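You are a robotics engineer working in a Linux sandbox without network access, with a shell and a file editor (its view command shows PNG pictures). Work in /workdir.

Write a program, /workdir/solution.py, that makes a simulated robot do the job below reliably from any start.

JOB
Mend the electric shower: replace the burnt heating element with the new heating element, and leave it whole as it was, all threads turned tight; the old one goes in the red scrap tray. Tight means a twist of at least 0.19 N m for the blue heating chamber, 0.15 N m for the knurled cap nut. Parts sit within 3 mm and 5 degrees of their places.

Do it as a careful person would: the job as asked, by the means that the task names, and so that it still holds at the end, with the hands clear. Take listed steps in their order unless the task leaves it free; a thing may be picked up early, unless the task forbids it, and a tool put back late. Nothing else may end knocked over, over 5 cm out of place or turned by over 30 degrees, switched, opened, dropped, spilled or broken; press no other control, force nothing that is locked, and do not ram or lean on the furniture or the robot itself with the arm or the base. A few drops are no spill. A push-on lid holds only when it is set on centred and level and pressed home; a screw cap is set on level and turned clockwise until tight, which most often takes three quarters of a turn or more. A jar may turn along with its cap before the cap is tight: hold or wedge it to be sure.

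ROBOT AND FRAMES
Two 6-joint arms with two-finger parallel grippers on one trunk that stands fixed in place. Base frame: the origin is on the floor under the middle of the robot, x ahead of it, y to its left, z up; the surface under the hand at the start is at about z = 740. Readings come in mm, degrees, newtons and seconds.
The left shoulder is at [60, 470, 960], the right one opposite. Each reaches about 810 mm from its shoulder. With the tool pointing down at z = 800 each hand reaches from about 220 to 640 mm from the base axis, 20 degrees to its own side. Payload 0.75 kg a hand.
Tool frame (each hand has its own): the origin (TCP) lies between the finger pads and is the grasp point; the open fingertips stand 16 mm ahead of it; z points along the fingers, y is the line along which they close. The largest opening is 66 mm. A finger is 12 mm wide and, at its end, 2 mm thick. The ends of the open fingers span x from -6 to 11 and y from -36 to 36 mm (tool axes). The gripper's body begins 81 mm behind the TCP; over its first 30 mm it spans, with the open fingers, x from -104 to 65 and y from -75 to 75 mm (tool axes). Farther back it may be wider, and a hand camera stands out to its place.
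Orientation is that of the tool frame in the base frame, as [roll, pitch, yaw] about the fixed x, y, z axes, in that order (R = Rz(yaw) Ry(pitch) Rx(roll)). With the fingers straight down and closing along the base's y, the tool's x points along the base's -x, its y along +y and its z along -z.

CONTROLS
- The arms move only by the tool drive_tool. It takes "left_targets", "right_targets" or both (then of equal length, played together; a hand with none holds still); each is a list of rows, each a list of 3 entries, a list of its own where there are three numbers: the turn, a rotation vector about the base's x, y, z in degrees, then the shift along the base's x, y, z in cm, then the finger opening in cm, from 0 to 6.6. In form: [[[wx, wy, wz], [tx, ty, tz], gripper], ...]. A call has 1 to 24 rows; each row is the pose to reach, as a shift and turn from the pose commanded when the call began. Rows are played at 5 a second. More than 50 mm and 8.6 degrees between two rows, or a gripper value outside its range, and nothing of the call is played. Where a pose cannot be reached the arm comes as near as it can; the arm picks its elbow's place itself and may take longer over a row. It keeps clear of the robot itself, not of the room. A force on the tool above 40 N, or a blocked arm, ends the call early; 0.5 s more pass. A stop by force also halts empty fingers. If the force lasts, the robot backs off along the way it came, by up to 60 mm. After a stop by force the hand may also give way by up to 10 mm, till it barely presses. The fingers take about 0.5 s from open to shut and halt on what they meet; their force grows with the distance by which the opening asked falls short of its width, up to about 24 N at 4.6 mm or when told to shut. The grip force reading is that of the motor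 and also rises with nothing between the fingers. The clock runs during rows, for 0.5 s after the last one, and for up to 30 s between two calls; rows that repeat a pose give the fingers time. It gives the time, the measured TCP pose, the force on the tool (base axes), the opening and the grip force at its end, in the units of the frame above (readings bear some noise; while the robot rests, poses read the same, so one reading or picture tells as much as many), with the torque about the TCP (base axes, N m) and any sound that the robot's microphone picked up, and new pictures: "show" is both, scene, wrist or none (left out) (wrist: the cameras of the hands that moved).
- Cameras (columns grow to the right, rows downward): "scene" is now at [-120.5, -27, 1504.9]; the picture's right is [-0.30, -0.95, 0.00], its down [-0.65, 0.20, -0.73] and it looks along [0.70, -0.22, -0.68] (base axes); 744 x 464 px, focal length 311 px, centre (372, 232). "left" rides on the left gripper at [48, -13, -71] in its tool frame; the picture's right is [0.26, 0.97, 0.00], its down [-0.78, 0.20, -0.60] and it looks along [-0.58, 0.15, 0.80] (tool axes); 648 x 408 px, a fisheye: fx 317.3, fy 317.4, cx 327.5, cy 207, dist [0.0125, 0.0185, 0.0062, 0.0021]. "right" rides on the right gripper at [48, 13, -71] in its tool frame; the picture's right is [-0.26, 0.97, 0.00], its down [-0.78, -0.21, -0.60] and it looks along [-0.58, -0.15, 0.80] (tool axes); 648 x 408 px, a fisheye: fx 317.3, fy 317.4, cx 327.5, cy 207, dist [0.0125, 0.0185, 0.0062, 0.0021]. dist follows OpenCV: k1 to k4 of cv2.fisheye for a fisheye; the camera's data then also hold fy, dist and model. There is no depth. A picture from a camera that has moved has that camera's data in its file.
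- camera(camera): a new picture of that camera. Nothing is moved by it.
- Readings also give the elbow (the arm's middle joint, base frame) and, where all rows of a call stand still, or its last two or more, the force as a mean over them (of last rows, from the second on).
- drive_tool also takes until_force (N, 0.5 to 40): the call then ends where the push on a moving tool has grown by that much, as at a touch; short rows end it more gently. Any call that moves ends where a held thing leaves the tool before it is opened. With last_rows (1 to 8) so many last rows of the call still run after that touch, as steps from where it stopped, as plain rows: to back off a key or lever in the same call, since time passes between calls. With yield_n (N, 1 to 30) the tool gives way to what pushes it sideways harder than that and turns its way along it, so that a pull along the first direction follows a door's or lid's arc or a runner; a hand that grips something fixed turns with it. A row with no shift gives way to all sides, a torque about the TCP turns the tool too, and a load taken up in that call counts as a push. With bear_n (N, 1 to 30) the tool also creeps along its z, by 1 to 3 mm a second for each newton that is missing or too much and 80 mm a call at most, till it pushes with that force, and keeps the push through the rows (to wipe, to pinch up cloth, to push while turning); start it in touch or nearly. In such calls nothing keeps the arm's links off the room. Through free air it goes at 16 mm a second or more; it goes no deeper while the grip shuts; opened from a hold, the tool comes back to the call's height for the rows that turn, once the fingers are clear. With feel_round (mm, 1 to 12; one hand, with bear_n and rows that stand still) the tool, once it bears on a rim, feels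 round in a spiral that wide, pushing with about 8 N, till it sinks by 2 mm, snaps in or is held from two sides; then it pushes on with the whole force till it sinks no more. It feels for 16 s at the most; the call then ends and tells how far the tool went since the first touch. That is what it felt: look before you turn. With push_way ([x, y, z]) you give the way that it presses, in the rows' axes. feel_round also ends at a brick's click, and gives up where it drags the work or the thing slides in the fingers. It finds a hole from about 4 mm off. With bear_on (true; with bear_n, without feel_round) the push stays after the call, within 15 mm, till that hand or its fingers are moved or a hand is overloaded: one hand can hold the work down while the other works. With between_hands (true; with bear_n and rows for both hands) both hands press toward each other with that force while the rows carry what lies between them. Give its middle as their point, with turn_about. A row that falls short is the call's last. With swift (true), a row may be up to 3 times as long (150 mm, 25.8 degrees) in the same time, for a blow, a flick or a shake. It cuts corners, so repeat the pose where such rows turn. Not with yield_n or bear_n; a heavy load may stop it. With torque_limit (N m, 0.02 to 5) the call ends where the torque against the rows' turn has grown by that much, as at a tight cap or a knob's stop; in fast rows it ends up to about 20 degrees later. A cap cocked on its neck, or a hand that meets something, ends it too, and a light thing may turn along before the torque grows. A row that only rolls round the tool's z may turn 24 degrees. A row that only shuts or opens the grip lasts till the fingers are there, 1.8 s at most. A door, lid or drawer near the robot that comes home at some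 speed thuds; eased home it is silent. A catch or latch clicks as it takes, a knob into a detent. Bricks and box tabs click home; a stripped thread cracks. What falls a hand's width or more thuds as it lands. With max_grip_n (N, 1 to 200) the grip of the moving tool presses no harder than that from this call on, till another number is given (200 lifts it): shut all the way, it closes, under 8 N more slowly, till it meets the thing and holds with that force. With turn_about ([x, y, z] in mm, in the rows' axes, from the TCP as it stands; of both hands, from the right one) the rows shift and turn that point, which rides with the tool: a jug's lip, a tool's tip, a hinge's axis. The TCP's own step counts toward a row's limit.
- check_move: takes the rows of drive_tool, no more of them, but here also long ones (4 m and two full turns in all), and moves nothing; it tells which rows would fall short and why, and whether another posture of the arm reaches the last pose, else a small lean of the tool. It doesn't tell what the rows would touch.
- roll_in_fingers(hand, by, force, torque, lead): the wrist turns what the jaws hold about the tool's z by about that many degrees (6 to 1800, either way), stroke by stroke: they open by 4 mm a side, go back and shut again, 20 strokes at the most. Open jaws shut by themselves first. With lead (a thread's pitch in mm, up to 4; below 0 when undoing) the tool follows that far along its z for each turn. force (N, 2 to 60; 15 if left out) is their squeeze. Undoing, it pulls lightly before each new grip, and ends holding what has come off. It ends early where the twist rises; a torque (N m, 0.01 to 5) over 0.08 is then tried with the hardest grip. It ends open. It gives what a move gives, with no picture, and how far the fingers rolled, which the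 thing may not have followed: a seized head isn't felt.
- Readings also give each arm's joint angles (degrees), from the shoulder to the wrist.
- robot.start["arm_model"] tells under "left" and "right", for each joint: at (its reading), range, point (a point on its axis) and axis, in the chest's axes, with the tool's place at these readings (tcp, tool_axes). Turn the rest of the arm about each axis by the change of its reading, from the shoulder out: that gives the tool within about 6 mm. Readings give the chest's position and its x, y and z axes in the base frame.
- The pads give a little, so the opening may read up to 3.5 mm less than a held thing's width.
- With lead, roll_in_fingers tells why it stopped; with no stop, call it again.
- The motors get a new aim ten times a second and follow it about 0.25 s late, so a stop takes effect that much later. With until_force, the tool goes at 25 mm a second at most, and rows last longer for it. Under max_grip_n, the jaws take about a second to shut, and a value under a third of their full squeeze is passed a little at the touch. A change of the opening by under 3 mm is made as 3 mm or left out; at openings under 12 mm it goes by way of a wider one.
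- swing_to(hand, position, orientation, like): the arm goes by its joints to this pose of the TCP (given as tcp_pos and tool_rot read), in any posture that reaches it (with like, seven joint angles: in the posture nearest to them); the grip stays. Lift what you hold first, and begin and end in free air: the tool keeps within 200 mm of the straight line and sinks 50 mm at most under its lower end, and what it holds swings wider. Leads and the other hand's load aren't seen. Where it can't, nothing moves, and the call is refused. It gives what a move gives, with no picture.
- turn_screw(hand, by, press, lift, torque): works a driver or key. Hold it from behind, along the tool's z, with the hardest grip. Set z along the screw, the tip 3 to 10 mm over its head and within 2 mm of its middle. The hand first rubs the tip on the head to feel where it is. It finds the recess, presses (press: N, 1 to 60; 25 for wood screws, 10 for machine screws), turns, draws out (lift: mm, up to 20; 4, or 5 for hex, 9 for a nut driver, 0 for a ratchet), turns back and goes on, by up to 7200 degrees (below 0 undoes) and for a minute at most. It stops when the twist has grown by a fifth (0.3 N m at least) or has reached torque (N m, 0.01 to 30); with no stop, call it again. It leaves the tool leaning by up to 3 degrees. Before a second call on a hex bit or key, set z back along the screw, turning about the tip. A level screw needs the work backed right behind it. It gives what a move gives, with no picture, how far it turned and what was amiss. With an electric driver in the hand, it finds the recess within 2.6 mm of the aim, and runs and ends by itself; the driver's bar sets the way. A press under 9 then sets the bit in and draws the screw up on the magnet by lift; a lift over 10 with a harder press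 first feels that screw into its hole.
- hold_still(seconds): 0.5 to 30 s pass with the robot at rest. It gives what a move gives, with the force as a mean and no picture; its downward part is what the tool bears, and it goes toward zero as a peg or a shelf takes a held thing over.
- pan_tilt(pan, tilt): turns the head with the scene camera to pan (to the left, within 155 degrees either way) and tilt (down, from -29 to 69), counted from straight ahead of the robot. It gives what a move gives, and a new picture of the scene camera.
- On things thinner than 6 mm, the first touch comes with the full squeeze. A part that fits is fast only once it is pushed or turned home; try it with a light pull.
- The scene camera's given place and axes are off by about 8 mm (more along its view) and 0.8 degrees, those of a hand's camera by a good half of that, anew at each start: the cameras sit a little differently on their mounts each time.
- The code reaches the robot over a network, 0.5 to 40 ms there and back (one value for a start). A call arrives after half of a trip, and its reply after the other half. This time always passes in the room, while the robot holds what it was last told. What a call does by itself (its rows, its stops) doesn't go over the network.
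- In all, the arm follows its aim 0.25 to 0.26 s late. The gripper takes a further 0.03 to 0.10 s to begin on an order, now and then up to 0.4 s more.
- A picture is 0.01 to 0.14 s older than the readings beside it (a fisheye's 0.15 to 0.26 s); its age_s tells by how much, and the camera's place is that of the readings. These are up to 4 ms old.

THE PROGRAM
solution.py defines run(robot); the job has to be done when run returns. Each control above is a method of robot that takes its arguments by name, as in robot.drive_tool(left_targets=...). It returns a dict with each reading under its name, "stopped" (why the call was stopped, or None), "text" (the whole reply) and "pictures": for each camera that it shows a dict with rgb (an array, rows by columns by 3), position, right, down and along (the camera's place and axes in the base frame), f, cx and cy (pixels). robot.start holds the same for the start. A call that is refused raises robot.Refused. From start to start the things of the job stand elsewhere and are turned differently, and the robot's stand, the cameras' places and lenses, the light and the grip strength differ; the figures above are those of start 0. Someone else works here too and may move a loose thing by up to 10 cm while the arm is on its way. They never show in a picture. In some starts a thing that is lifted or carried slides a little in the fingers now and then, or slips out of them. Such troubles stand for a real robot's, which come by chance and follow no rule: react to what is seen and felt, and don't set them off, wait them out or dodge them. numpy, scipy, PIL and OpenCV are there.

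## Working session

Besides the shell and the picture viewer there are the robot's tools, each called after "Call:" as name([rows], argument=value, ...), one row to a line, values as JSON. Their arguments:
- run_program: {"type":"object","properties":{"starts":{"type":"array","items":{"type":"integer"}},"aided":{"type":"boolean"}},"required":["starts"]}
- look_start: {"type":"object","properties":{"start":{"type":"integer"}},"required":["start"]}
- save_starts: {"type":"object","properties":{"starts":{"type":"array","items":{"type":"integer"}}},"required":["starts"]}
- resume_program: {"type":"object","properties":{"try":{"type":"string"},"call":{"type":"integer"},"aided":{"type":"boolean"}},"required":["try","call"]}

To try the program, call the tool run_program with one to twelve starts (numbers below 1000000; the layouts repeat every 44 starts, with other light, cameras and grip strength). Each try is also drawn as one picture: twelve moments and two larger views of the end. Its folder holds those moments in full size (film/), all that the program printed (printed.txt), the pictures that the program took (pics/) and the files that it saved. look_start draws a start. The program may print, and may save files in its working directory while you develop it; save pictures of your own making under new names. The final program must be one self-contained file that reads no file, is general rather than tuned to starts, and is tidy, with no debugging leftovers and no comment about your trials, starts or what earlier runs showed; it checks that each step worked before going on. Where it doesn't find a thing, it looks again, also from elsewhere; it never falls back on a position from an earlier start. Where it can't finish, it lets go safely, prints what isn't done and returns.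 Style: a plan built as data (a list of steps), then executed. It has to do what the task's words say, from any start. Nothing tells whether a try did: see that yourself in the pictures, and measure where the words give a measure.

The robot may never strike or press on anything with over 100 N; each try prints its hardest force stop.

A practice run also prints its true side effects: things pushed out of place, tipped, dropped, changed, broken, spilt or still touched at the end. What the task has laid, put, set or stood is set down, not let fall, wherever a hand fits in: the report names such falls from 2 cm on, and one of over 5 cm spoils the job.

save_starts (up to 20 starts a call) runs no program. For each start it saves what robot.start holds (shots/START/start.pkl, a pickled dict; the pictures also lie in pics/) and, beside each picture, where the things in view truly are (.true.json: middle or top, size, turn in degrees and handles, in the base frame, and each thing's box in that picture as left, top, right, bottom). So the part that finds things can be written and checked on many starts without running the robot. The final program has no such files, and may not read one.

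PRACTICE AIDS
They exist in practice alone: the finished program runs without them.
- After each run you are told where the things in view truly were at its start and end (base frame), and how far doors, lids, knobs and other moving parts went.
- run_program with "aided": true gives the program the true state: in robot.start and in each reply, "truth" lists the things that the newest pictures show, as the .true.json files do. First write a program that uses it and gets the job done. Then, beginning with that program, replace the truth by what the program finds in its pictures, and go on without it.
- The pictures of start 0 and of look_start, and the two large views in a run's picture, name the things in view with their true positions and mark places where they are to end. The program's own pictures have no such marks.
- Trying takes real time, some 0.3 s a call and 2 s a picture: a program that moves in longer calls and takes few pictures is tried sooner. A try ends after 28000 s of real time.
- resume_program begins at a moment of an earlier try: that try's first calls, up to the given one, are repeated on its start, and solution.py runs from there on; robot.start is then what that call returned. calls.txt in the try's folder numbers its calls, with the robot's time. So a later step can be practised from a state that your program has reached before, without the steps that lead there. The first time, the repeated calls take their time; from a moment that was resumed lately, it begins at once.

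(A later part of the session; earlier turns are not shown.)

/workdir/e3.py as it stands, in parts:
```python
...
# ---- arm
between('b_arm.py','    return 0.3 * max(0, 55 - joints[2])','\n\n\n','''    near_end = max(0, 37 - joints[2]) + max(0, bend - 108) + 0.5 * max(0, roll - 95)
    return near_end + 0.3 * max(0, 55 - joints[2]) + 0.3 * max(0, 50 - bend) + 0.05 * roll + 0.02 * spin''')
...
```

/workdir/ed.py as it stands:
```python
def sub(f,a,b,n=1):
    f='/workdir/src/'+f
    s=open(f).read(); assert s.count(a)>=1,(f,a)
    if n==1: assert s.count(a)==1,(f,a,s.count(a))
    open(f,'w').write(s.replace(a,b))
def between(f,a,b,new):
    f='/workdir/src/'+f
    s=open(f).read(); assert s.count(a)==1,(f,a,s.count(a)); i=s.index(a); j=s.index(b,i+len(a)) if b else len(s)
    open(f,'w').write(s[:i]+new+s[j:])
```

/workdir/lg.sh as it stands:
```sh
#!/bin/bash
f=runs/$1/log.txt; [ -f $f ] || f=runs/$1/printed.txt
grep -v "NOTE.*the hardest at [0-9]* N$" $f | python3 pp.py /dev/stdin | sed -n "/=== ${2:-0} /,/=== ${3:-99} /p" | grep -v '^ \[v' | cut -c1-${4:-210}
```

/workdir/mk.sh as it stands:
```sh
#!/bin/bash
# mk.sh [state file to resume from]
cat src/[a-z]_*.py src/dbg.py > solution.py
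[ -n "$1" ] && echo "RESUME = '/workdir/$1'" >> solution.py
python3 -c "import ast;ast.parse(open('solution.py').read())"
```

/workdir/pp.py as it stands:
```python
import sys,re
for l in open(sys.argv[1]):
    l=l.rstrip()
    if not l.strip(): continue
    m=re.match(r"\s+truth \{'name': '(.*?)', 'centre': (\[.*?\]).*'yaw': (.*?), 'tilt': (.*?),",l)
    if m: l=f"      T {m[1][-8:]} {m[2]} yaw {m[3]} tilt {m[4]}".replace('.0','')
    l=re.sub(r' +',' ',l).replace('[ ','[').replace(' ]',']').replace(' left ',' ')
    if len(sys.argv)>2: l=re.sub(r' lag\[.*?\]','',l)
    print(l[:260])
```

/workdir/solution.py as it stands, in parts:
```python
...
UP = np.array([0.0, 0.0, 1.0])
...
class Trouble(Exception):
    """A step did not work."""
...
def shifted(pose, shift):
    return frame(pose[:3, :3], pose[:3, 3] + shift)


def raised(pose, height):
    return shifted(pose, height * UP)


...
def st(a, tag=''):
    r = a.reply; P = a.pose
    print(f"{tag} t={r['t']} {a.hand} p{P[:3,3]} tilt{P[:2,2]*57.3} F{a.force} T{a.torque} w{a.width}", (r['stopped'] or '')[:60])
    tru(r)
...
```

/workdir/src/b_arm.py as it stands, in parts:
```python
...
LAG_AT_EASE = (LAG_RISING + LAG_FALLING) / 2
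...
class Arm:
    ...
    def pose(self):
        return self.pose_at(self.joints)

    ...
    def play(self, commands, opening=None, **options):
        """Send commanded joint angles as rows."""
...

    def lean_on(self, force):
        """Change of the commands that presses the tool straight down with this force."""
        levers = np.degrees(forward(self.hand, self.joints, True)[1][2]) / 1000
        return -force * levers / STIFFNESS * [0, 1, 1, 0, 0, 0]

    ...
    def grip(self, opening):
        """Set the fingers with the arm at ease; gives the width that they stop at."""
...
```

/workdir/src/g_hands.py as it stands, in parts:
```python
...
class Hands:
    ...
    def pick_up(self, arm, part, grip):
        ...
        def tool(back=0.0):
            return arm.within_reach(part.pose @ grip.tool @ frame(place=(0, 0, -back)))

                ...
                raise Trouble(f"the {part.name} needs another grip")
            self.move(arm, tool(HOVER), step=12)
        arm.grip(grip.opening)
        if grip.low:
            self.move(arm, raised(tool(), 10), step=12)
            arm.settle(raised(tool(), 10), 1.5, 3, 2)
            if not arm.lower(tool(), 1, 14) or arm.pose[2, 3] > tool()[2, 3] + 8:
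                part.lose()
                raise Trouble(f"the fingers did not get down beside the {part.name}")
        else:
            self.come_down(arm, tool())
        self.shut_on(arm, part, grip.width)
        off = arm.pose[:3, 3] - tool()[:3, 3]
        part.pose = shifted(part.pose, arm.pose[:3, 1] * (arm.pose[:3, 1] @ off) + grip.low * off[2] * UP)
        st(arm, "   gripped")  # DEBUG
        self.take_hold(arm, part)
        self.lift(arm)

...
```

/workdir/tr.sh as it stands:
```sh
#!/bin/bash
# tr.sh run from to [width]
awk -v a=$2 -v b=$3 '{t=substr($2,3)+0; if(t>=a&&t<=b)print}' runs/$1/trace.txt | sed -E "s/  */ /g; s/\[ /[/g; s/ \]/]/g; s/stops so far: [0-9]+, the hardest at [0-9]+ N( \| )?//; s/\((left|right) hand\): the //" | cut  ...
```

```bash
cd /workdir; ./tr.sh 022_start6 130 139; echo;  ./tr.sh 022_start9 133 141; echo; ./tr.sh 022_start10 114 123; ./lg.sh 022_start10 3 4 | head -20
```

```text
#75 t=131.0 l n2 p[275.29 48.59 787.02] z[-0. -0. -1.] j[62.9 37.3 88.3 2. 53.7 106.5] lag[0.02 1.18 0.32 0.04 0.26 0.01] F[-0.2 0.6 -1.] T[-0.01 0.01 -0.01] w36.0 
#76 t=132.1 l n3 p[276.34 47. 768.02] z[-0. -0. -1.] j[62.9 39.8 87.9 2. 51.6 107.5] lag[-0.21 0.32 0.52 0.3 0.45 -0.34] F[-1.5 2.1 0.7] T[0.07 0.03 0.07] w36.0 
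#77 t=133.9 l n6 p[276.03 47.29 755.89] z[0. -0. -1.] j[63. 41.2 88.2 1.7 49.9 107.8] lag[-0.06 0.15 0.06 -0.01 0.23 -0.] F[0.4 1.1 9.2] T[0.17 0.19 0.02] w36.1 
#78 t=135.0 l n3 p[276.54 46.61 755.68] z[0. 0. -1.] j[63. 41.3 87.9 1.6 50.1 107.8] lag[-0.05 -0.14 0.48 -0.43 0.89 0.36] F[-5.2 10. 13.8] T[0.14 0.27 -0.06] w37.4 
#79 t=135.8 l n2 p[276.06 46.64 755.83] z[0.01 0. -1.] j[63.1 41.3 87.9 1.5 50.2 107.7] lag[0. 0. 0. 0. 0. 0.] F[0.3 -0.1 -0.3] T[-0.05 0. 0.02] w20.6 stopped in row 2 force on the tool passed its limit at 40 N (the readings are from a
#80 t=136.8 l n2 p[276.16 46.45 756.19] z[0.01 0. -1.] j[63.1 41.3 87.9 1.5 50.1 107.6] lag[0.03 1.1 0.33 0.03 0.05 -0.12] F[1.3 -0.7 -0.9] T[-0.03 0.02 -0.01] w16.6 
#81 t=138.5 l n6 p[277.34 43.64 779.04] z[0.01 -0.01 -1.] j[63.1 38.7 87.6 1.5 52.3 107.6] lag[0.05 1.31 0.03 0.04 0.12 -0.09] F[0.6 -0.2 -2.4] T[-0.08 -0.02 0.] w16.6 

#89 t=133.5 l n2 p[309.37 -77.1 780.11] z[-0.11 -0.64 -0.76] j[57. 47.9 80.3 57.7 31.8 -84.3] lag[0.02 1.13 -0.16 -0.08 0.09 -0.14] F[-1.3 1.5 0.2] T[-0.05 0. 0.04] w38.1 
#90 t=134.6 l n3 p[305.98 -96.79 770.62] z[-0.11 -0.65 -0.75] j[58.4 51.5 75.3 56.9 31.7 -81.9] lag[0.11 0.36 0.08 0.08 -0.4 0.04] F[-2. 2.5 0.5] T[0. 0.04 0.01] w38.1 
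#91 t=135.5 l n2 p[305.86 -92.81 768.09] z[-0.12 -0.65 -0.75] j[58. 51.4 75.9 57.7 32.2 -83.2] lag[0.02 2.03 -0.04 0.52 0.11 -0.84] F[1.9 -2.7 -2.3] T[0.05 0.02 -0.03] w38.1 
#92 t=137.2 l n6 p[308.46 -93.74 758.42] z[-0.12 -0.65 -0.75] j[58. 52.8 75.2 58.3 31.3 -83.7] lag[-0.25 0.11 0.43 -0.41 0.31 0.5] F[-1.7 5.3 4.6] T[0.07 0.12 -0.11] w38.4 
#93 t=138.0 l n2 p[305.67 -95.67 759.14] z[-0.12 -0.65 -0.75] j[58.2 52.8 75.2 58.8 31.4 -84.] lag[0. 0. 0. 0. 0. 0.] F[1.1 -1.2 -1.1] T[0.01 -0.04 -0.04] w16.5 stopped in row 2 force on the tool passed its limit at 40 N (the readings 
#94 t=139.0 l n2 p[306.77 -96.1 760.04] z[-0.12 -0.65 -0.75] j[58.2 52.8 74.8 57.8 31.5 -83.1] lag[0.04 1.14 -0.02 -0.94 0.14 0.89] F[-0.3 0.8 -0.9] T[-0.02 -0.04 0.07] w16.5 
#95 t=140.7 l n6 p[309.15 -98.51 783.44] z[-0.11 -0.65 -0.75] j[58.3 50.3 74.8 54.8 32.5 -80.] lag[0.05 1.47 -0.57 -0.83 -0.02 0.54] F[1.6 -4.7 -3.] T[-0.01 -0.02 0.05] w16.5 

#81 t=115.1 l n4 p[273.98 -168.63 770.87] z[-0.16 -0.63 -0.76] j[64.4 63.3 50.4 34.1 39.1 -62.6] lag[-0.01 0.39 -0.24 -0.38 0.13 0.43] F[-2.3 5.2 0.8] T[-0.07 0.01 0.03] w36.0 
#82 t=116.0 l n2 p[273.4 -166.31 765.41] z[-0.16 -0.63 -0.76] j[64.4 63.2 51.6 34.9 38.1 -63.5] lag[0.26 2.06 0.21 0.06 -0.4 -0.07] F[2.8 -5.4 -2.1] T[0.05 0. -0.02] w36.0 
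#83 t=117.5 l n5 p[274.4 -166.16 757.36] z[-0.16 -0.63 -0.76] j[64.2 64.5 50.8 35.9 38.2 -64.6] lag[0.03 0.07 0.72 0.29 0.43 -0.22] F[-2.2 3.1 1.9] T[0.06 0.05 -0.02] w36.0 
#84 t=118.8 l n4 p[275.81 -167.66 757.61] z[-0.16 -0.63 -0.76] j[64.2 64.8 50.2 35.5 38.2 -64.2] lag[-0.25 -0.11 0.27 0.05 0.6 0.12] F[-2.8 6.9 5.9] T[0.06 0.11 -0.06] w36.2 
#85 t=119.6 l n2 p[274.57 -167.83 757.35] z[-0.16 -0.63 -0.76] j[64.2 64.8 50.2 35.8 38.3 -64.4] lag[0. 0. 0. 0. 0. 0.] F[-0.6 0.9 0.1] T[0. 0.02 0.01] w21.6 stopped in row 2 force on the tool passed its limit at 40 N (the readings are
#86 t=120.5 l n2 p[274.43 -168. 757.66] z[-0.16 -0.63 -0.76] j[64.3 64.8 50.2 35.7 38.3 -64.3] lag[0.06 1.13 0.29 -0.09 0.09 0.07] F[-0.1 0.1 -1.8] T[-0.02 0.04 -0.02] w16.6 
#87 t=122.3 l n6 p[277.03 -171.11 782.28] z[-0.15 -0.63 -0.76] j[64.3 62.5 49.9 33.8 39.6 -62.2] lag[0.06 1.65 -0.97 -0.68 0.18 0.63] F[2.5 -4.9 -2.2] T[0.04 0.02 -0.02] w16.6 
=== 3 stand the new element ready: call 54 t=None cpu=3
tray 0.8 [490. -116.] 5.0
patches [(array([270., -112.]), -0.02, array([-0.06, -0.07, -0.04])), (array([614., 4.]), 0.24, array([-0.04, -0.04, -0.01])), (array([636., 132.]), 0.29, array([-0.14, -0.14, -0.12]))]
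 sight new element [(0.86, 0.02), (0.83, 0.02), (0.5, 1.0), (0.45, 0.02), (0.43, -0.11)] p[269.17 -89.42 747.94] z[-0.46 -0.89 0.02] yaw-27.6
 choose new element 54.3 ('left', 25, 'p[255.8 -114.99 757.59] z[-0.23 -0.44 -0.87] yaw62.4', 36.0)
 sight new element [(0.23, 0.02), (0.18, 0.02), (0.16, 0.02)] p[279.32 -111.8 748.56] z[-0.61 -0.79 0.02] yaw-37.5
trouble (stand the new element ready): the new element is not where it was
tray 0.8 [490. -108.] 175.0
patches [(array([278., -166.]), 0.08, array([-0.26, -0.29, -0.28])), (array([478., 596.]), 2.53, array([-0.25, -0.35, -0.6]))]
 sight new element [(0.74, 0.02), (0.69, 0.02), (0.52, -0.11), (0.49, 1.0), (0.44, 1.0)] p[279.39 -138.49 747.14] z[-0.25 -0.97 0.02] yaw-14.6
 choose new element 55.5 ('left', 25, 'p[272.18 -166.24 756.45] z[-0.16 -0.62 -0.77] yaw75.4', 36.0)
 sight new element [(0.81, 0.02), (0.62, 0.02), (0.55, 0.02)] p[280.66 -137.97 747.66] z[-0.25 -0.97 0.02] yaw-14.7
 NOTE 119.6 stopped in row 2 (left hand): the force on the tool passed its limit at 40 N (the readings are from after the stop); the commanded pose is now the measured one
 gripped t=120.5 p[274.43 -168. 757.66] tilt[-9.37 -36.01] F[-0.1 0.1 -1.8] T[-0.02 0.04 -0.02] w16.6
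 T grey spray plate [425.0, 45.0, 840.0] yaw -90.0 tilt 0
 T new heating element [300.0, -150.0, 749.0] yaw -15.0 tilt 89
 T knurled cap nut [425.0, 45.0, 868.0] yaw -90.0 tilt 0
 T red scrap tray [491.0, -95.0, 752.0] yaw -88.0 tilt 0
 sight new element [(0.81, 0.01)] p[410.58 224.27 778.22] z[-0.78 -0.63 0.01] yaw-51.1
 hold changed by [1.21 0.13 -0.12 0.76 0.55 -0.84]
```

```bash
cd /workdir; grep -n "w1[0-9]\.\|w2[0-9]\.\|w0\.\|w[1-9]\." runs/022_start4/trace.txt | head -3 | cut -c1-40; ./tr.sh 022_start4 100 122
```

```text
60:#79 t=128.8 l n2  p[311.42 140.37 754
61:#80 t=129.5 l n1  p[311.42 140.36 754
77:#99 t=158.9 l n2  p[312.61 143.05 758
#59 t=100.2 r n2 p[375.55 66.22 902.28] z[0.12 0.21 -0.97] j[59.5 52.6 37.1 0.2 76.5 0.] lag[0.47 3. 0.27 0.04 0.23 0.19] F[-0.8 0.3 -1.3] T[0.07 -0.04 0.] w65.9 
#60 t=101.1 r n2 p[380.08 65.15 914.9] z[0.13 0.22 -0.97] j[59.2 51.8 36.4 -0.2 77. -0.1] lag[0.18 2.19 0.32 0.03 0.27 0.08] F[1.3 2.4 -0.5] T[0. 0.02 0.01] w65.9 
#61 t=101.8 r n1 p[380.15 65.21 915.28] z[0.13 0.22 -0.97] j[59.2 51.7 36.4 -0.2 77. -0.1] lag[0.17 1.98 0.68 0.22 -0.15 0.08] F[1.2 2. -0.5] T[0.03 -0.02 -0.01] w65.9 
#63 t=106.4 r n19 p[320.95 -466.13 1089.17] z[0.03 0. -1.] j[-1.1 -20.2 105.2 3.2 92. 4.4] lag[0.47 0.67 -0.65 -0.06 -0.04 0.38] F[1.9 0.4 0.7] T[-0.04 -0.07 0.01] w65.9 
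#64 t=107.3 r n2 p[324.8 -468.59 1076.38] z[-0.02 -0. -1.] j[-1.4 -17.8 105.6 2.9 92. 3.5] lag[0.14 1.33 -0.26 0.04 0.4 -0.14] F[0.2 -0.1 0.6] T[0.04 0.04 -0.03] w65.9 
#66 t=111.4 l n14 p[280.99 139.14 853.26] z[-0.01 0. -1.] j[56. 18.8 106.2 1.1 54.2 44.7] lag[-0.29 0.5 0.35 0.46 0.34 -1.04] F[0.1 0.6 1.1] T[0.04 0.05 0.] w65.9 
#67 t=112.3 l n2 p[283.87 135.53 858.83] z[0.01 -0.01 -1.] j[56.3 18.3 105.8 0.3 53.9 46.1] lag[-0.02 1.63 0.71 0.06 -0.05 0.37] F[0.5 -0.7 -1.9] T[0.01 0.07 -0.01] w65.9 
#68 t=113.0 l n1 p[283.95 135.36 859.01] z[0.01 -0.01 -1.] j[56.3 18.3 105.8 0.3 53.9 46.1] lag[-0.12 1.99 0.67 0.22 -0.05 -0.22] F[0.1 -0.1 -2.] T[0.04 0.05 0.01] w65.9 
#70 t=120.0 l n24 p[304.93 121.41 834.01] z[0.16 0.62 -0.76] j[65.8 45.1 73.4 -23.4 93. -35.7] lag[0. 0.65 0.16 0. 0.03 0.1] F[-0.6 0.9 0.7] T[0.02 0.04 0.05] w65.9 
#71 t=121.3 l n4 p[305.03 120.77 773.73] z[0.16 0.62 -0.76] j[65.8 51.9 73.1 -23.4 87.2 -32.9] lag[0.06 0.92 0.48 -0.06 0.23 0.2] F[-2.2 3. 1.5] T[0.07 0.03 0.] w65.9 
```

```bash
cd /workdir; ./tr.sh 022_start4 121 133;  ./tr.sh 022_start4 150 161
```

```text
#71 t=121.3 l n4 p[305.03 120.77 773.73] z[0.16 0.62 -0.76] j[65.8 51.9 73.1 -23.4 87.2 -32.9] lag[0.06 0.92 0.48 -0.06 0.23 0.2] F[-2.2 3. 1.5] T[0.07 0.03 0.] w65.9 
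#72 t=122.3 l n2 p[306.65 119.92 779.63] z[0.17 0.62 -0.76] j[65.8 51.2 73.1 -23.7 87.5 -33.5] lag[0.34 1.93 -0.25 -0.04 0.08 0.01] F[2.2 -2.9 -1.4] T[0.03 0.05 0.05] w65.9 
#73 t=123.0 l n1 p[306.63 119.95 779.73] z[0.17 0.62 -0.76] j[65.9 51.2 73.1 -23.7 87.4 -33.5] lag[0.18 1.96 0. 0.19 -0.18 0.19] F[1.2 -3.8 -1.1] T[0.05 0.05 0.04] w65.9 
#75 t=124.1 l n2 p[307.05 119.98 779.67] z[0.17 0.62 -0.77] j[65.8 51.2 73.1 -23.7 87.3 -33.5] lag[-0.05 1.12 0.35 0.08 -0.03 -0.02] F[-0.1 0.3 -0.6] T[-0.02 -0.06 0.01] w35.9 
#76 t=125.4 l n4 p[312.68 139.11 764.02] z[0.17 0.62 -0.77] j[64.2 50.5 78.2 -24.5 82.6 -32.5] lag[0.21 1.96 -0.04 0. -0.08 -0.15] F[1.4 -4. -2.3] T[0.02 -0.01 0.04] w35.9 
#77 t=127.1 l n6 p[311.79 140.14 754.22] z[0.16 0.62 -0.77] j[64.1 51.6 78. -24.1 81.9 -32.2] lag[0.03 -0.17 0.92 0.1 0.27 -0.35] F[-1.6 3.8 7.1] T[0.14 0.08 0.02] w36.1 
#78 t=127.8 l n1 p[311.31 140.68 754.7] z[0.16 0.62 -0.77] j[64.1 51.6 78. -24. 82.1 -32.2] lag[0.03 1.14 0.32 0.09 0.32 -0.02] F[-1.3 1.9 0.2] T[-0.05 -0.02 -0.04] w35.9 
#79 t=128.8 l n2 p[311.42 140.37 754.59] z[0.16 0.62 -0.77] j[64.1 51.6 78. -24.1 82. -32.2] lag[0.03 1.14 0.33 0.03 -0.03 -0.02] F[0.5 -1.8 0.3] T[0.09 -0.02 -0.08] w21.6 
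#80 t=129.5 l n1 p[311.42 140.36 754.67] z[0.16 0.62 -0.77] j[64.1 51.6 78. -24.1 82.1 -32.2] lag[0.03 1.14 0.33 0.03 0.08 -0.02] F[1. -1.2 -0.9] T[0.09 0.01 0.02] w21.6 
#81 t=130.6 l n2 p[311.41 140.29 754.59] z[0.16 0.62 -0.77] j[64.1 51.6 78. -24. 82. -32.2] lag[0.03 1.16 0.31 0.04 0.06 -0.02] F[1.3 -1.2 -0.7] T[0.05 0.02 0.01] w33.6 
#82 t=131.9 l n4 p[310.79 140.66 784.26] z[0.16 0.62 -0.77] j[64.2 47.8 79. -23.9 84.6 -33.3] lag[0.05 1.91 0.18 -0.08 -0.32 0.34] F[1.9 -3.2 -1.8] T[-0.01 0.01 -0.03] w33.6 
#92 t=152.3 l n17 p[306.07 125.37 779.14] z[0.18 0.61 -0.77] j[65.7 50. 75.7 -24. 85.7 146.4] lag[-0.13 0.19 1.01 0.28 -0.11 0.06] F[-1. 2.3 2.1] T[0.03 0.02 0.08] w65.7 
#93 t=153.0 l n1 p[306.18 125.07 778.94] z[0.18 0.61 -0.77] j[65.7 50. 75.7 -24. 85.5 146.4] lag[-0.11 0.3 0.7 0.21 -0.26 -0.22] F[-1.2 1.9 1.2] T[0.02 0.04 0.02] w65.7 
#95 t=154.1 l n2 p[306.17 124.21 779.15] z[0.18 0.61 -0.77] j[65.8 50. 75.5 -24. 85.6 146.4] lag[0.06 1.17 0.18 0.07 0.08 -0.] F[0.5 -0.6 -1.3] T[0.03 -0.02 0.04] w35.7 
#96 t=155.4 l n4 p[312.96 142.8 766.6] z[0.17 0.61 -0.77] j[64.1 49.5 79.7 -24.7 82. 147.3] lag[0.2 1.94 0.01 0.03 -0.26 -0.21] F[1.6 -2.9 -2.1] T[0.06 -0.01 0.01] w35.7 
#97 t=156.3 l n2 p[311.57 145.62 767.94] z[0.16 0.63 -0.76] j[63.9 49.4 79.7 -24.3 82.9 147.5] lag[0.02 1.98 -0.04 0.1 0.18 -0.13] F[0.9 -2.4 -0.8] T[-0.07 0.01 -0.04] w35.7 
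#98 t=158.0 l n6 p[313.08 143.86 758.18] z[0.16 0.63 -0.76] j[64. 51. 78.8 -24.7 82.1 147.2] lag[-0.14 0.14 0.33 0.09 1.01 -0.82] F[-4. 5.3 11.3] T[0.05 0.13 -0.03] w36.1 
#99 t=158.9 l n2 p[312.61 143.05 758.32] z[0.17 0.62 -0.76] j[64.1 50.9 78.8 -24.7 82.1 147.1] lag[0.13 1.11 0.33 0.04 -0. -0.12] F[-0.1 -0.2 0.6] T[0.06 0.06 0.01] w16.4 
#100 t=160.7 l n6 p[313.79 142.81 774.34] z[0.17 0.62 -0.76] j[64. 49. 79. -24.6 83.7 146.4] lag[0.01 2.15 -0.36 -0.14 0.01 0.11] F[1.5 -2.3 -1.5] T[-0.02 -0.02 -0.02] w16.4 
```

```bash
cd /workdir; python3 - <<'EOF'
from ed import *
sub('b_arm.py','''    def lean_on(self, force):''','''    def ease_off(self):
        """Rise just clear of what the tool rests on."""
        start = self.pose[2, 3]
        for extra in np.arange(0.4, 1.8, 0.25):
            if self.pose[2, 3] < start + 0.8:
                self.play([self.joints - LAG_AT_EASE - [0, extra, 0, 0, 0, 0]])

    def lean_on(self, force):''')
sub('g_hands.py','''                raise Trouble(f"the fingers did not get down beside the {part.name}")
''','''                raise Trouble(f"the fingers did not get down beside the {part.name}")
            part.pose = raised(part.pose, arm.pose[2, 3] - tool()[2, 3])
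            arm.ease_off()
''')
sub('g_hands.py','''        off = arm.pose[:3, 3] - tool()[:3, 3]
        part.pose = shifted(part.pose, arm.pose[:3, 1] * (arm.pose[:3, 1] @ off) + grip.low * off[2] * UP)
        st(arm, "   gripped")  # DEBUG
''','''        st(arm, f"   gripped {arm.pose[:3, 3] - tool()[:3, 3]}")  # DEBUG
        part.pose = shifted(part.pose, arm.pose[:3, 1] * (arm.pose[:3, 1] @ (arm.pose - tool())[:3, 3]))
''')
EOF
./mk.sh; echo "STOP=4" >> solution.py
```

```text
(no output)
```

Call:
run_program(starts=[12,14,15,16,17,18,19,20,21,22,23,24], aided=true)

```text
start 12: the program ran to its end; ended at 146 s after 108 calls; force stops 0; side effects: none; picture: runs/023_start12/film.png
truly, at the start (base frame, mm): grey spray plate middle [475.0, 95.0, 840.0], turned -90.0 degrees; new heating element middle [316.0, -132.0, 749.0], turned -36.0 degrees; knurled cap nut middle [475.0, 95.0, 868.0], turned -90.0 degrees; scrap top [453.0, -104.0, 744.0], turned 27.0 degrees; red scrap tray middle [453.0, -104.0, 752.0], turned 27.0 degrees; notched timber block middle [360.0, -350.0, 765.0], turned -86.0 degrees
truly, at the end (base frame, mm): grey spray plate middle [475.0, 95.0, 840.0], turned -90.0 degrees; new heating element middle [476.0, 239.0, 763.0], turned -61.0 degrees; knurled cap nut middle [475.0, 95.0, 868.0], turned -90.0 degrees; scrap top [453.0, -104.0, 744.0], turned 27.0 degrees; leaflet middle [735.0, 11.0, 873.0], turned -100.0 degrees; notched timber block middle [360.0, -350.0, 765.0], turned -86.0 degrees; head track middle [360.0, -610.0, 755.0], turned -92.0 degrees; yellow conduit middle [444.0, -585.0, 762.0], turned -90.0 degrees; red scrap tray middle [453.0, -104.0, 752.0], turned 27.0 degrees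; punched steel stud middle [515.0, -390.0, 757.0], turned -3.0 degrees; red grommet middle [530.0, -310.0, 749.0], turned -90.0 degrees

start 14: the program ran to its end; ended at 250 s after 179 calls; force stops 0; side effects: none; picture: runs/023_start14/film.png
truly, at the start (base frame, mm): grey spray plate middle [475.0, 95.0, 840.0], turned -90.0 degrees; new heating element middle [481.0, -40.0, 749.0], turned -152.0 degrees; knurled cap nut middle [475.0, 95.0, 868.0], turned -90.0 degrees; scrap top [395.0, -210.0, 744.0], turned 102.0 degrees; red scrap tray middle [395.0, -210.0, 752.0], turned 102.0 degrees; notched timber block middle [360.0, -350.0, 765.0], turned -86.0 degrees
truly, at the end (base frame, mm): grey spray plate middle [475.0, 95.0, 840.0], turned -90.0 degrees; new heating element middle [469.0, 238.0, 763.0], turned -52.0 degrees; knurled cap nut middle [475.0, 95.0, 868.0], turned -90.0 degrees; scrap top [395.0, -210.0, 744.0], turned 102.0 degrees; notched timber block middle [360.0, -350.0, 765.0], turned -86.0 degrees; head track middle [360.0, -610.0, 755.0], turned -92.0 degrees; yellow conduit middle [444.0, -585.0, 762.0], turned -90.0 degrees; leaflet middle [762.0, 10.0, 873.0], turned -92.0 degrees; punched steel stud middle [515.0, -390.0, 757.0], turned -3.0 degrees; red grommet middle [530.0, -310.0, 749.0], turned -90.0 degrees; red scrap tray middle [395.0, -210.0, 752.0], turned 102.0 degrees
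trouble (stand the new element ready): the right arm cannot reach [470. -48. 754.]
trouble (stand the new element ready): the right arm cannot reach [470. -48. 750.]
trouble (stand the new element ready): the right arm cannot reach [470. -48. 754.]
trouble (stand the new element ready): the right arm cannot reach [470. -48. 754.]
trouble (stand the new element ready): the right arm cannot reach [470. -48. 750.]
trouble (stand the new element ready): the right arm cannot reach [470. -48. 754.]
trouble (stand the new element ready): the right arm cannot reach [470. -48. 753.]

start 15: the program ran to its end; ended at 221 s after 135 calls; force stops 0; side effects: none; picture: runs/023_start15/film.png
truly, at the start (base frame, mm): grey spray plate middle [425.0, 145.0, 840.0], turned -90.0 degrees; new heating element middle [336.0, 0.0, 749.0], turned -16.0 degrees; knurled cap nut middle [425.0, 145.0, 868.0], turned -90.0 degrees; scrap top [445.0, -148.0, 744.0], turned -91.0 degrees; red scrap tray middle [445.0, -148.0, 752.0], turned -91.0 degrees; notched timber block middle [310.0, -300.0, 765.0], turned -86.0 degrees; red grommet middle [480.0, -260.0, 749.0], turned -90.0 degrees; leaflet middle [660.0, 193.0, 873.0], turned -108.0 degrees; punched steel stud middle [465.0, -340.0, 757.0], turned -3.0 degrees
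truly, at the end (base frame, mm): grey spray plate middle [425.0, 145.0, 840.0], turned -90.0 degrees; new heating element middle [428.0, 294.0, 763.0], turned -34.0 degrees; knurled cap nut middle [425.0, 145.0, 868.0], turned -90.0 degrees; scrap top [445.0, -148.0, 744.0], turned -91.0 degrees; leaflet middle [660.0, 193.0, 873.0], turned -108.0 degrees; yellow conduit middle [394.0, -535.0, 762.0], turned -90.0 degrees; head track middle [310.0, -560.0, 755.0], turned -92.0 degrees; notched timber block middle [310.0, -300.0, 765.0], turned -86.0 degrees; punched steel stud middle [465.0, -340.0, 757.0], turned -3.0 degrees; red grommet middle [480.0, -260.0, 749.0], turned -90.0 degrees
trouble (stand the new element ready): the new element is not where it was

start 16: the program ran to its end; ended at 142 s after 104 calls; force stops 0; side effects: none; picture: runs/023_start16/film.png
truly, at the start (base frame, mm): grey spray plate middle [425.0, 45.0, 840.0], turned -90.0 degrees; new heating element middle [317.0, 1.0, 749.0], turned -168.0 degrees; knurled cap nut middle [425.0, 45.0, 868.0], turned -90.0 degrees; scrap top [386.0, -120.0, 744.0], turned 93.0 degrees; red scrap tray middle [386.0, -120.0, 752.0], turned 93.0 degrees; leaflet middle [613.0, 116.0, 873.0], turned -93.0 degrees; notched timber block middle [310.0, -400.0, 765.0], turned -86.0 degrees; red grommet middle [480.0, -360.0, 749.0], turned -90.0 degrees; punched steel stud middle [465.0, -440.0, 757.0], turned -3.0 degrees
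truly, at the end (base frame, mm): grey spray plate middle [425.0, 45.0, 840.0], turned -90.0 degrees; new heating element middle [333.0, 178.0, 763.0], turned -54.0 degrees; knurled cap nut middle [425.0, 45.0, 868.0], turned -90.0 degrees; scrap top [386.0, -120.0, 744.0], turned 93.0 degrees; leaflet middle [613.0, 116.0, 873.0], turned -93.0 degrees; notched timber block middle [310.0, -400.0, 765.0], turned -86.0 degrees; red scrap tray middle [386.0, -120.0, 752.0], turned 93.0 degrees; punched steel stud middle [465.0, -440.0, 757.0], turned -3.0 degrees; yellow conduit middle [394.0, -635.0, 762.0], turned -90.0 degrees; head track middle [310.0, -660.0, 755.0], turned -92.0 degrees; red grommet middle [480.0, -360.0, 749.0], turned -90.0 degrees

start 17: the program ran to its end; ended at 230 s after 144 calls; force stops 0; side effects: none; picture: runs/023_start17/film.png
truly, at the start (base frame, mm): grey spray plate middle [375.0, -5.0, 840.0], turned -90.0 degrees; new heating element middle [294.0, -129.0, 749.0], turned -66.0 degrees; knurled cap nut middle [375.0, -5.0, 868.0], turned -90.0 degrees; scrap top [353.0, -262.0, 744.0], turned -1.0 degrees; red scrap tray middle [353.0, -262.0, 752.0], turned -1.0 degrees; leaflet middle [620.0, 30.0, 873.0], turned -81.0 degrees; red grommet middle [430.0, -410.0, 749.0], turned -90.0 degrees; notched timber block middle [260.0, -450.0, 765.0], turned -86.0 degrees; punched steel stud middle [415.0, -490.0, 757.0], turned -3.0 degrees
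truly, at the end (base frame, mm): grey spray plate middle [375.0, -5.0, 840.0], turned -90.0 degrees; new heating element middle [337.0, 143.0, 763.0], turned -43.0 degrees; knurled cap nut middle [375.0, -5.0, 868.0], turned -90.0 degrees; scrap top [353.0, -262.0, 744.0], turned -1.0 degrees; leaflet middle [620.0, 30.0, 873.0], turned -81.0 degrees; notched timber block middle [260.0, -450.0, 765.0], turned -86.0 degrees; punched steel stud middle [415.0, -490.0, 757.0], turned -3.0 degrees; red grommet middle [430.0, -410.0, 749.0], turned -90.0 degrees; yellow conduit middle [344.0, -685.0, 762.0], turned -90.0 degrees; red scrap tray middle [353.0, -262.0, 752.0], turned -1.0 degrees; head track middle [260.0, -710.0, 755.0], turned -92.0 degrees
trouble (stand the new element ready): the new element is not where it was

start 18: the program ran to its end; ended at 184 s after 108 calls; force stops 0; side effects: none; picture: runs/023_start18/film.png
truly, at the start (base frame, mm): grey spray plate middle [475.0, 145.0, 840.0], turned -90.0 degrees; new heating element middle [375.0, -28.0, 749.0], turned -51.0 degrees; knurled cap nut middle [475.0, 145.0, 868.0], turned -90.0 degrees; scrap top [547.0, -136.0, 744.0], turned -81.0 degrees; notched timber block middle [360.0, -300.0, 765.0], turned -86.0 degrees; red scrap tray middle [547.0, -136.0, 752.0], turned -81.0 degrees; red grommet middle [530.0, -260.0, 749.0], turned -90.0 degrees; punched steel stud middle [515.0, -340.0, 757.0], turned -3.0 degrees; leaflet middle [749.0, 204.0, 873.0], turned -88.0 degrees
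truly, at the end (base frame, mm): grey spray plate middle [475.0, 145.0, 840.0], turned -90.0 degrees; new heating element middle [460.0, 293.0, 763.0], turned -84.0 degrees; knurled cap nut middle [475.0, 145.0, 868.0], turned -90.0 degrees; scrap top [547.0, -136.0, 744.0], turned -81.0 degrees; leaflet middle [749.0, 204.0, 873.0], turned -88.0 degrees; head track middle [360.0, -560.0, 755.0], turned -92.0 degrees; yellow conduit middle [444.0, -535.0, 762.0], turned -90.0 degrees; notched timber block middle [360.0, -300.0, 765.0], turned -86.0 degrees; punched steel stud middle [515.0, -340.0, 757.0], turned -3.0 degrees; red grommet middle [530.0, -260.0, 749.0], turned -90.0 degrees; red scrap tray middle [547.0, -136.0, 752.0], turned -81.0 degrees

start 19: the program ran to its end; ended at 223 s after 136 calls; force stops 0; side effects: none; picture: runs/023_start19/film.png
truly, at the start (base frame, mm): grey spray plate middle [425.0, 45.0, 840.0], turned -90.0 degrees; new heating element middle [407.0, -268.0, 749.0], turned 46.0 degrees; knurled cap nut middle [425.0, 45.0, 868.0], turned -90.0 degrees; scrap top [417.0, -132.0, 744.0], turned 93.0 degrees; red scrap tray middle [417.0, -132.0, 752.0], turned 93.0 degrees; leaflet middle [642.0, 133.0, 873.0], turned -97.0 degrees; notched timber block middle [310.0, -400.0, 765.0], turned -86.0 degrees; red grommet middle [480.0, -360.0, 749.0], turned -90.0 degrees
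truly, at the end (base frame, mm): grey spray plate middle [425.0, 45.0, 840.0], turned -90.0 degrees; new heating element middle [410.0, 188.0, 763.0], turned -34.0 degrees; knurled cap nut middle [425.0, 45.0, 868.0], turned -90.0 degrees; scrap top [417.0, -132.0, 744.0], turned 93.0 degrees; leaflet middle [642.0, 133.0, 873.0], turned -97.0 degrees; notched timber block middle [310.0, -400.0, 765.0], turned -86.0 degrees; red scrap tray middle [417.0, -132.0, 752.0], turned 93.0 degrees; punched steel stud middle [465.0, -440.0, 757.0], turned -3.0 degrees; yellow conduit middle [394.0, -635.0, 762.0], turned -90.0 degrees; head track middle [310.0, -660.0, 755.0], turned -92.0 degrees; red grommet middle [480.0, -360.0, 749.0], turned -90.0 degrees
trouble (stand the new element ready): the new element needs another grip

start 20: the program ran to its end; ended at 142 s after 93 calls; force stops 0; side effects: none; picture: runs/023_start20/film.png
truly, at the start (base frame, mm): grey spray plate middle [425.0, 45.0, 840.0], turned -90.0 degrees; new heating element middle [267.0, -108.0, 749.0], turned 150.0 degrees; knurled cap nut middle [425.0, 45.0, 868.0], turned -90.0 degrees; scrap top [372.0, -145.0, 744.0], turned 24.0 degrees; red scrap tray middle [372.0, -145.0, 752.0], turned 24.0 degrees; leaflet middle [676.0, 116.0, 873.0], turned -93.0 degrees; notched timber block middle [310.0, -400.0, 765.0], turned -86.0 degrees; red grommet middle [480.0, -360.0, 749.0], turned -90.0 degrees
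truly, at the end (base frame, mm): grey spray plate middle [425.0, 45.0, 840.0], turned -90.0 degrees; new heating element middle [382.0, 184.0, 763.0], turned -80.0 degrees; knurled cap nut middle [425.0, 45.0, 868.0], turned -90.0 degrees; scrap top [372.0, -145.0, 744.0], turned 24.0 degrees; leaflet middle [676.0, 116.0, 873.0], turned -93.0 degrees; notched timber block middle [310.0, -400.0, 765.0], turned -86.0 degrees; red scrap tray middle [372.0, -145.0, 752.0], turned 24.0 degrees; punched steel stud middle [465.0, -440.0, 757.0], turned -3.0 degrees; yellow conduit middle [394.0, -635.0, 762.0], turned -90.0 degrees; head track middle [310.0, -660.0, 755.0], turned -92.0 degrees; red grommet middle [480.0, -360.0, 749.0], turned -90.0 degrees

start 21: the program ran to its end; ended at 193 s after 126 calls; force stops 0; side effects: none; picture: runs/023_start21/film.png
truly, at the start (base frame, mm): grey spray plate middle [475.0, 95.0, 840.0], turned -90.0 degrees; new heating element middle [377.0, -194.0, 749.0], turned 12.0 degrees; knurled cap nut middle [475.0, 95.0, 868.0], turned -90.0 degrees; scrap top [473.0, -81.0, 744.0], turned -52.0 degrees; red scrap tray middle [473.0, -81.0, 752.0], turned -52.0 degrees; notched timber block middle [360.0, -350.0, 765.0], turned -86.0 degrees; red grommet middle [530.0, -310.0, 749.0], turned -90.0 degrees; punched steel stud middle [515.0, -390.0, 757.0], turned -3.0 degrees
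truly, at the end (base frame, mm): grey spray plate middle [475.0, 95.0, 840.0], turned -90.0 degrees; new heating element middle [445.0, 248.0, 763.0], turned 119.0 degrees; knurled cap nut middle [475.0, 95.0, 868.0], turned -90.0 degrees; scrap top [473.0, -81.0, 744.0], turned -52.0 degrees; leaflet middle [730.0, 86.0, 873.0], turned -91.0 degrees; red scrap tray middle [473.0, -81.0, 752.0], turned -52.0 degrees; notched timber block middle [360.0, -350.0, 765.0], turned -86.0 degrees; head track middle [360.0, -610.0, 755.0], turned -92.0 degrees; yellow conduit middle [444.0, -585.0, 762.0], turned -90.0 degrees; punched steel stud middle [515.0, -390.0, 757.0], turned -3.0 degrees; red grommet middle [530.0, -310.0, 749.0], turned -90.0 degrees

start 22: the program ran to its end; ended at 188 s after 144 calls; force stops 0; side effects: none; picture: runs/023_start22/film.png
truly, at the start (base frame, mm): grey spray plate middle [425.0, 95.0, 840.0], turned -90.0 degrees; new heating element middle [386.0, -59.0, 749.0], turned 34.0 degrees; knurled cap nut middle [425.0, 95.0, 868.0], turned -90.0 degrees; scrap top [366.0, -202.0, 744.0], turned -173.0 degrees; red scrap tray middle [366.0, -202.0, 752.0], turned -173.0 degrees; notched timber block middle [310.0, -350.0, 765.0], turned -86.0 degrees; red grommet middle [480.0, -310.0, 749.0], turned -90.0 degrees; punched steel stud middle [465.0, -390.0, 757.0], turned -3.0 degrees; leaflet middle [636.0, 185.0, 873.0], turned -94.0 degrees
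truly, at the end (base frame, mm): grey spray plate middle [425.0, 95.0, 840.0], turned -90.0 degrees; new heating element middle [392.0, 236.0, 763.0], turned 116.0 degrees; knurled cap nut middle [425.0, 95.0, 868.0], turned -90.0 degrees; scrap top [366.0, -202.0, 744.0], turned -173.0 degrees; leaflet middle [636.0, 185.0, 873.0], turned -94.0 degrees; notched timber block middle [310.0, -350.0, 765.0], turned -86.0 degrees; yellow conduit middle [394.0, -585.0, 762.0], turned -90.0 degrees; head track middle [310.0, -610.0, 755.0], turned -92.0 degrees; punched steel stud middle [465.0, -390.0, 757.0], turned -3.0 degrees; red grommet middle [480.0, -310.0, 749.0], turned -90.0 degrees; red scrap tray middle [366.0, -202.0, 752.0], turned -173.0 degrees
trouble (stand the new element ready): the new element needs another grip

start 23: the program ran to its end; ended at 146 s after 104 calls; force stops 0; side effects: none; picture: runs/023_start23/film.png
truly, at the start (base frame, mm): grey spray plate middle [475.0, 95.0, 840.0], turned -90.0 degrees; new heating element middle [352.0, -72.0, 749.0], turned 114.0 degrees; knurled cap nut middle [475.0, 95.0, 868.0], turned -90.0 degrees; scrap top [493.0, -62.0, 744.0], turned -105.0 degrees; red scrap tray middle [493.0, -62.0, 752.0], turned -105.0 degrees; notched timber block middle [360.0, -350.0, 765.0], turned -86.0 degrees; leaflet middle [708.0, 43.0, 873.0], turned -83.0 degrees; red grommet middle [530.0, -310.0, 749.0], turned -90.0 degrees; punched steel stud middle [515.0, -390.0, 757.0], turned -3.0 degrees
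truly, at the end (base frame, mm): grey spray plate middle [475.0, 95.0, 840.0], turned -90.0 degrees; new heating element middle [452.0, 259.0, 763.0], turned -89.0 degrees; knurled cap nut middle [475.0, 95.0, 868.0], turned -90.0 degrees; scrap top [493.0, -62.0, 744.0], turned -105.0 degrees; leaflet middle [708.0, 43.0, 873.0], turned -83.0 degrees; red scrap tray middle [493.0, -62.0, 752.0], turned -105.0 degrees; notched timber block middle [360.0, -350.0, 765.0], turned -86.0 degrees; head track middle [360.0, -610.0, 755.0], turned -92.0 degrees; yellow conduit middle [444.0, -585.0, 762.0], turned -90.0 degrees; punched steel stud middle [515.0, -390.0, 757.0], turned -3.0 degrees; red grommet middle [530.0, -310.0, 749.0], turned -90.0 degrees

start 24: the program ran to its end; ended at 137 s after 103 calls; force stops 0; side effects: none; picture: runs/023_start24/film.png
truly, at the start (base frame, mm): grey spray plate middle [475.0, 95.0, 840.0], turned -90.0 degrees; new heating element middle [370.0, -4.0, 749.0], turned 95.0 degrees; knurled cap nut middle [475.0, 95.0, 868.0], turned -90.0 degrees; scrap top [479.0, -101.0, 744.0], turned 117.0 degrees; red scrap tray middle [479.0, -101.0, 752.0], turned 117.0 degrees; notched timber block middle [360.0, -350.0, 765.0], turned -86.0 degrees; leaflet middle [725.0, 64.0, 873.0], turned -102.0 degrees
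truly, at the end (base frame, mm): grey spray plate middle [475.0, 95.0, 840.0], turned -90.0 degrees; new heating element middle [442.0, 246.0, 763.0], turned 119.0 degrees; knurled cap nut middle [475.0, 95.0, 868.0], turned -90.0 degrees; scrap top [479.0, -101.0, 744.0], turned 117.0 degrees; leaflet middle [725.0, 64.0, 873.0], turned -102.0 degrees; notched timber block middle [360.0, -350.0, 765.0], turned -86.0 degrees; head track middle [360.0, -610.0, 755.0], turned -92.0 degrees; red scrap tray middle [479.0, -101.0, 752.0], turned 117.0 degrees; yellow conduit middle [444.0, -585.0, 762.0], turned -90.0 degrees; punched steel stud middle [515.0, -390.0, 757.0], turned -3.0 degrees; red grommet middle [530.0, -310.0, 749.0], turned -90.0 degrees
```

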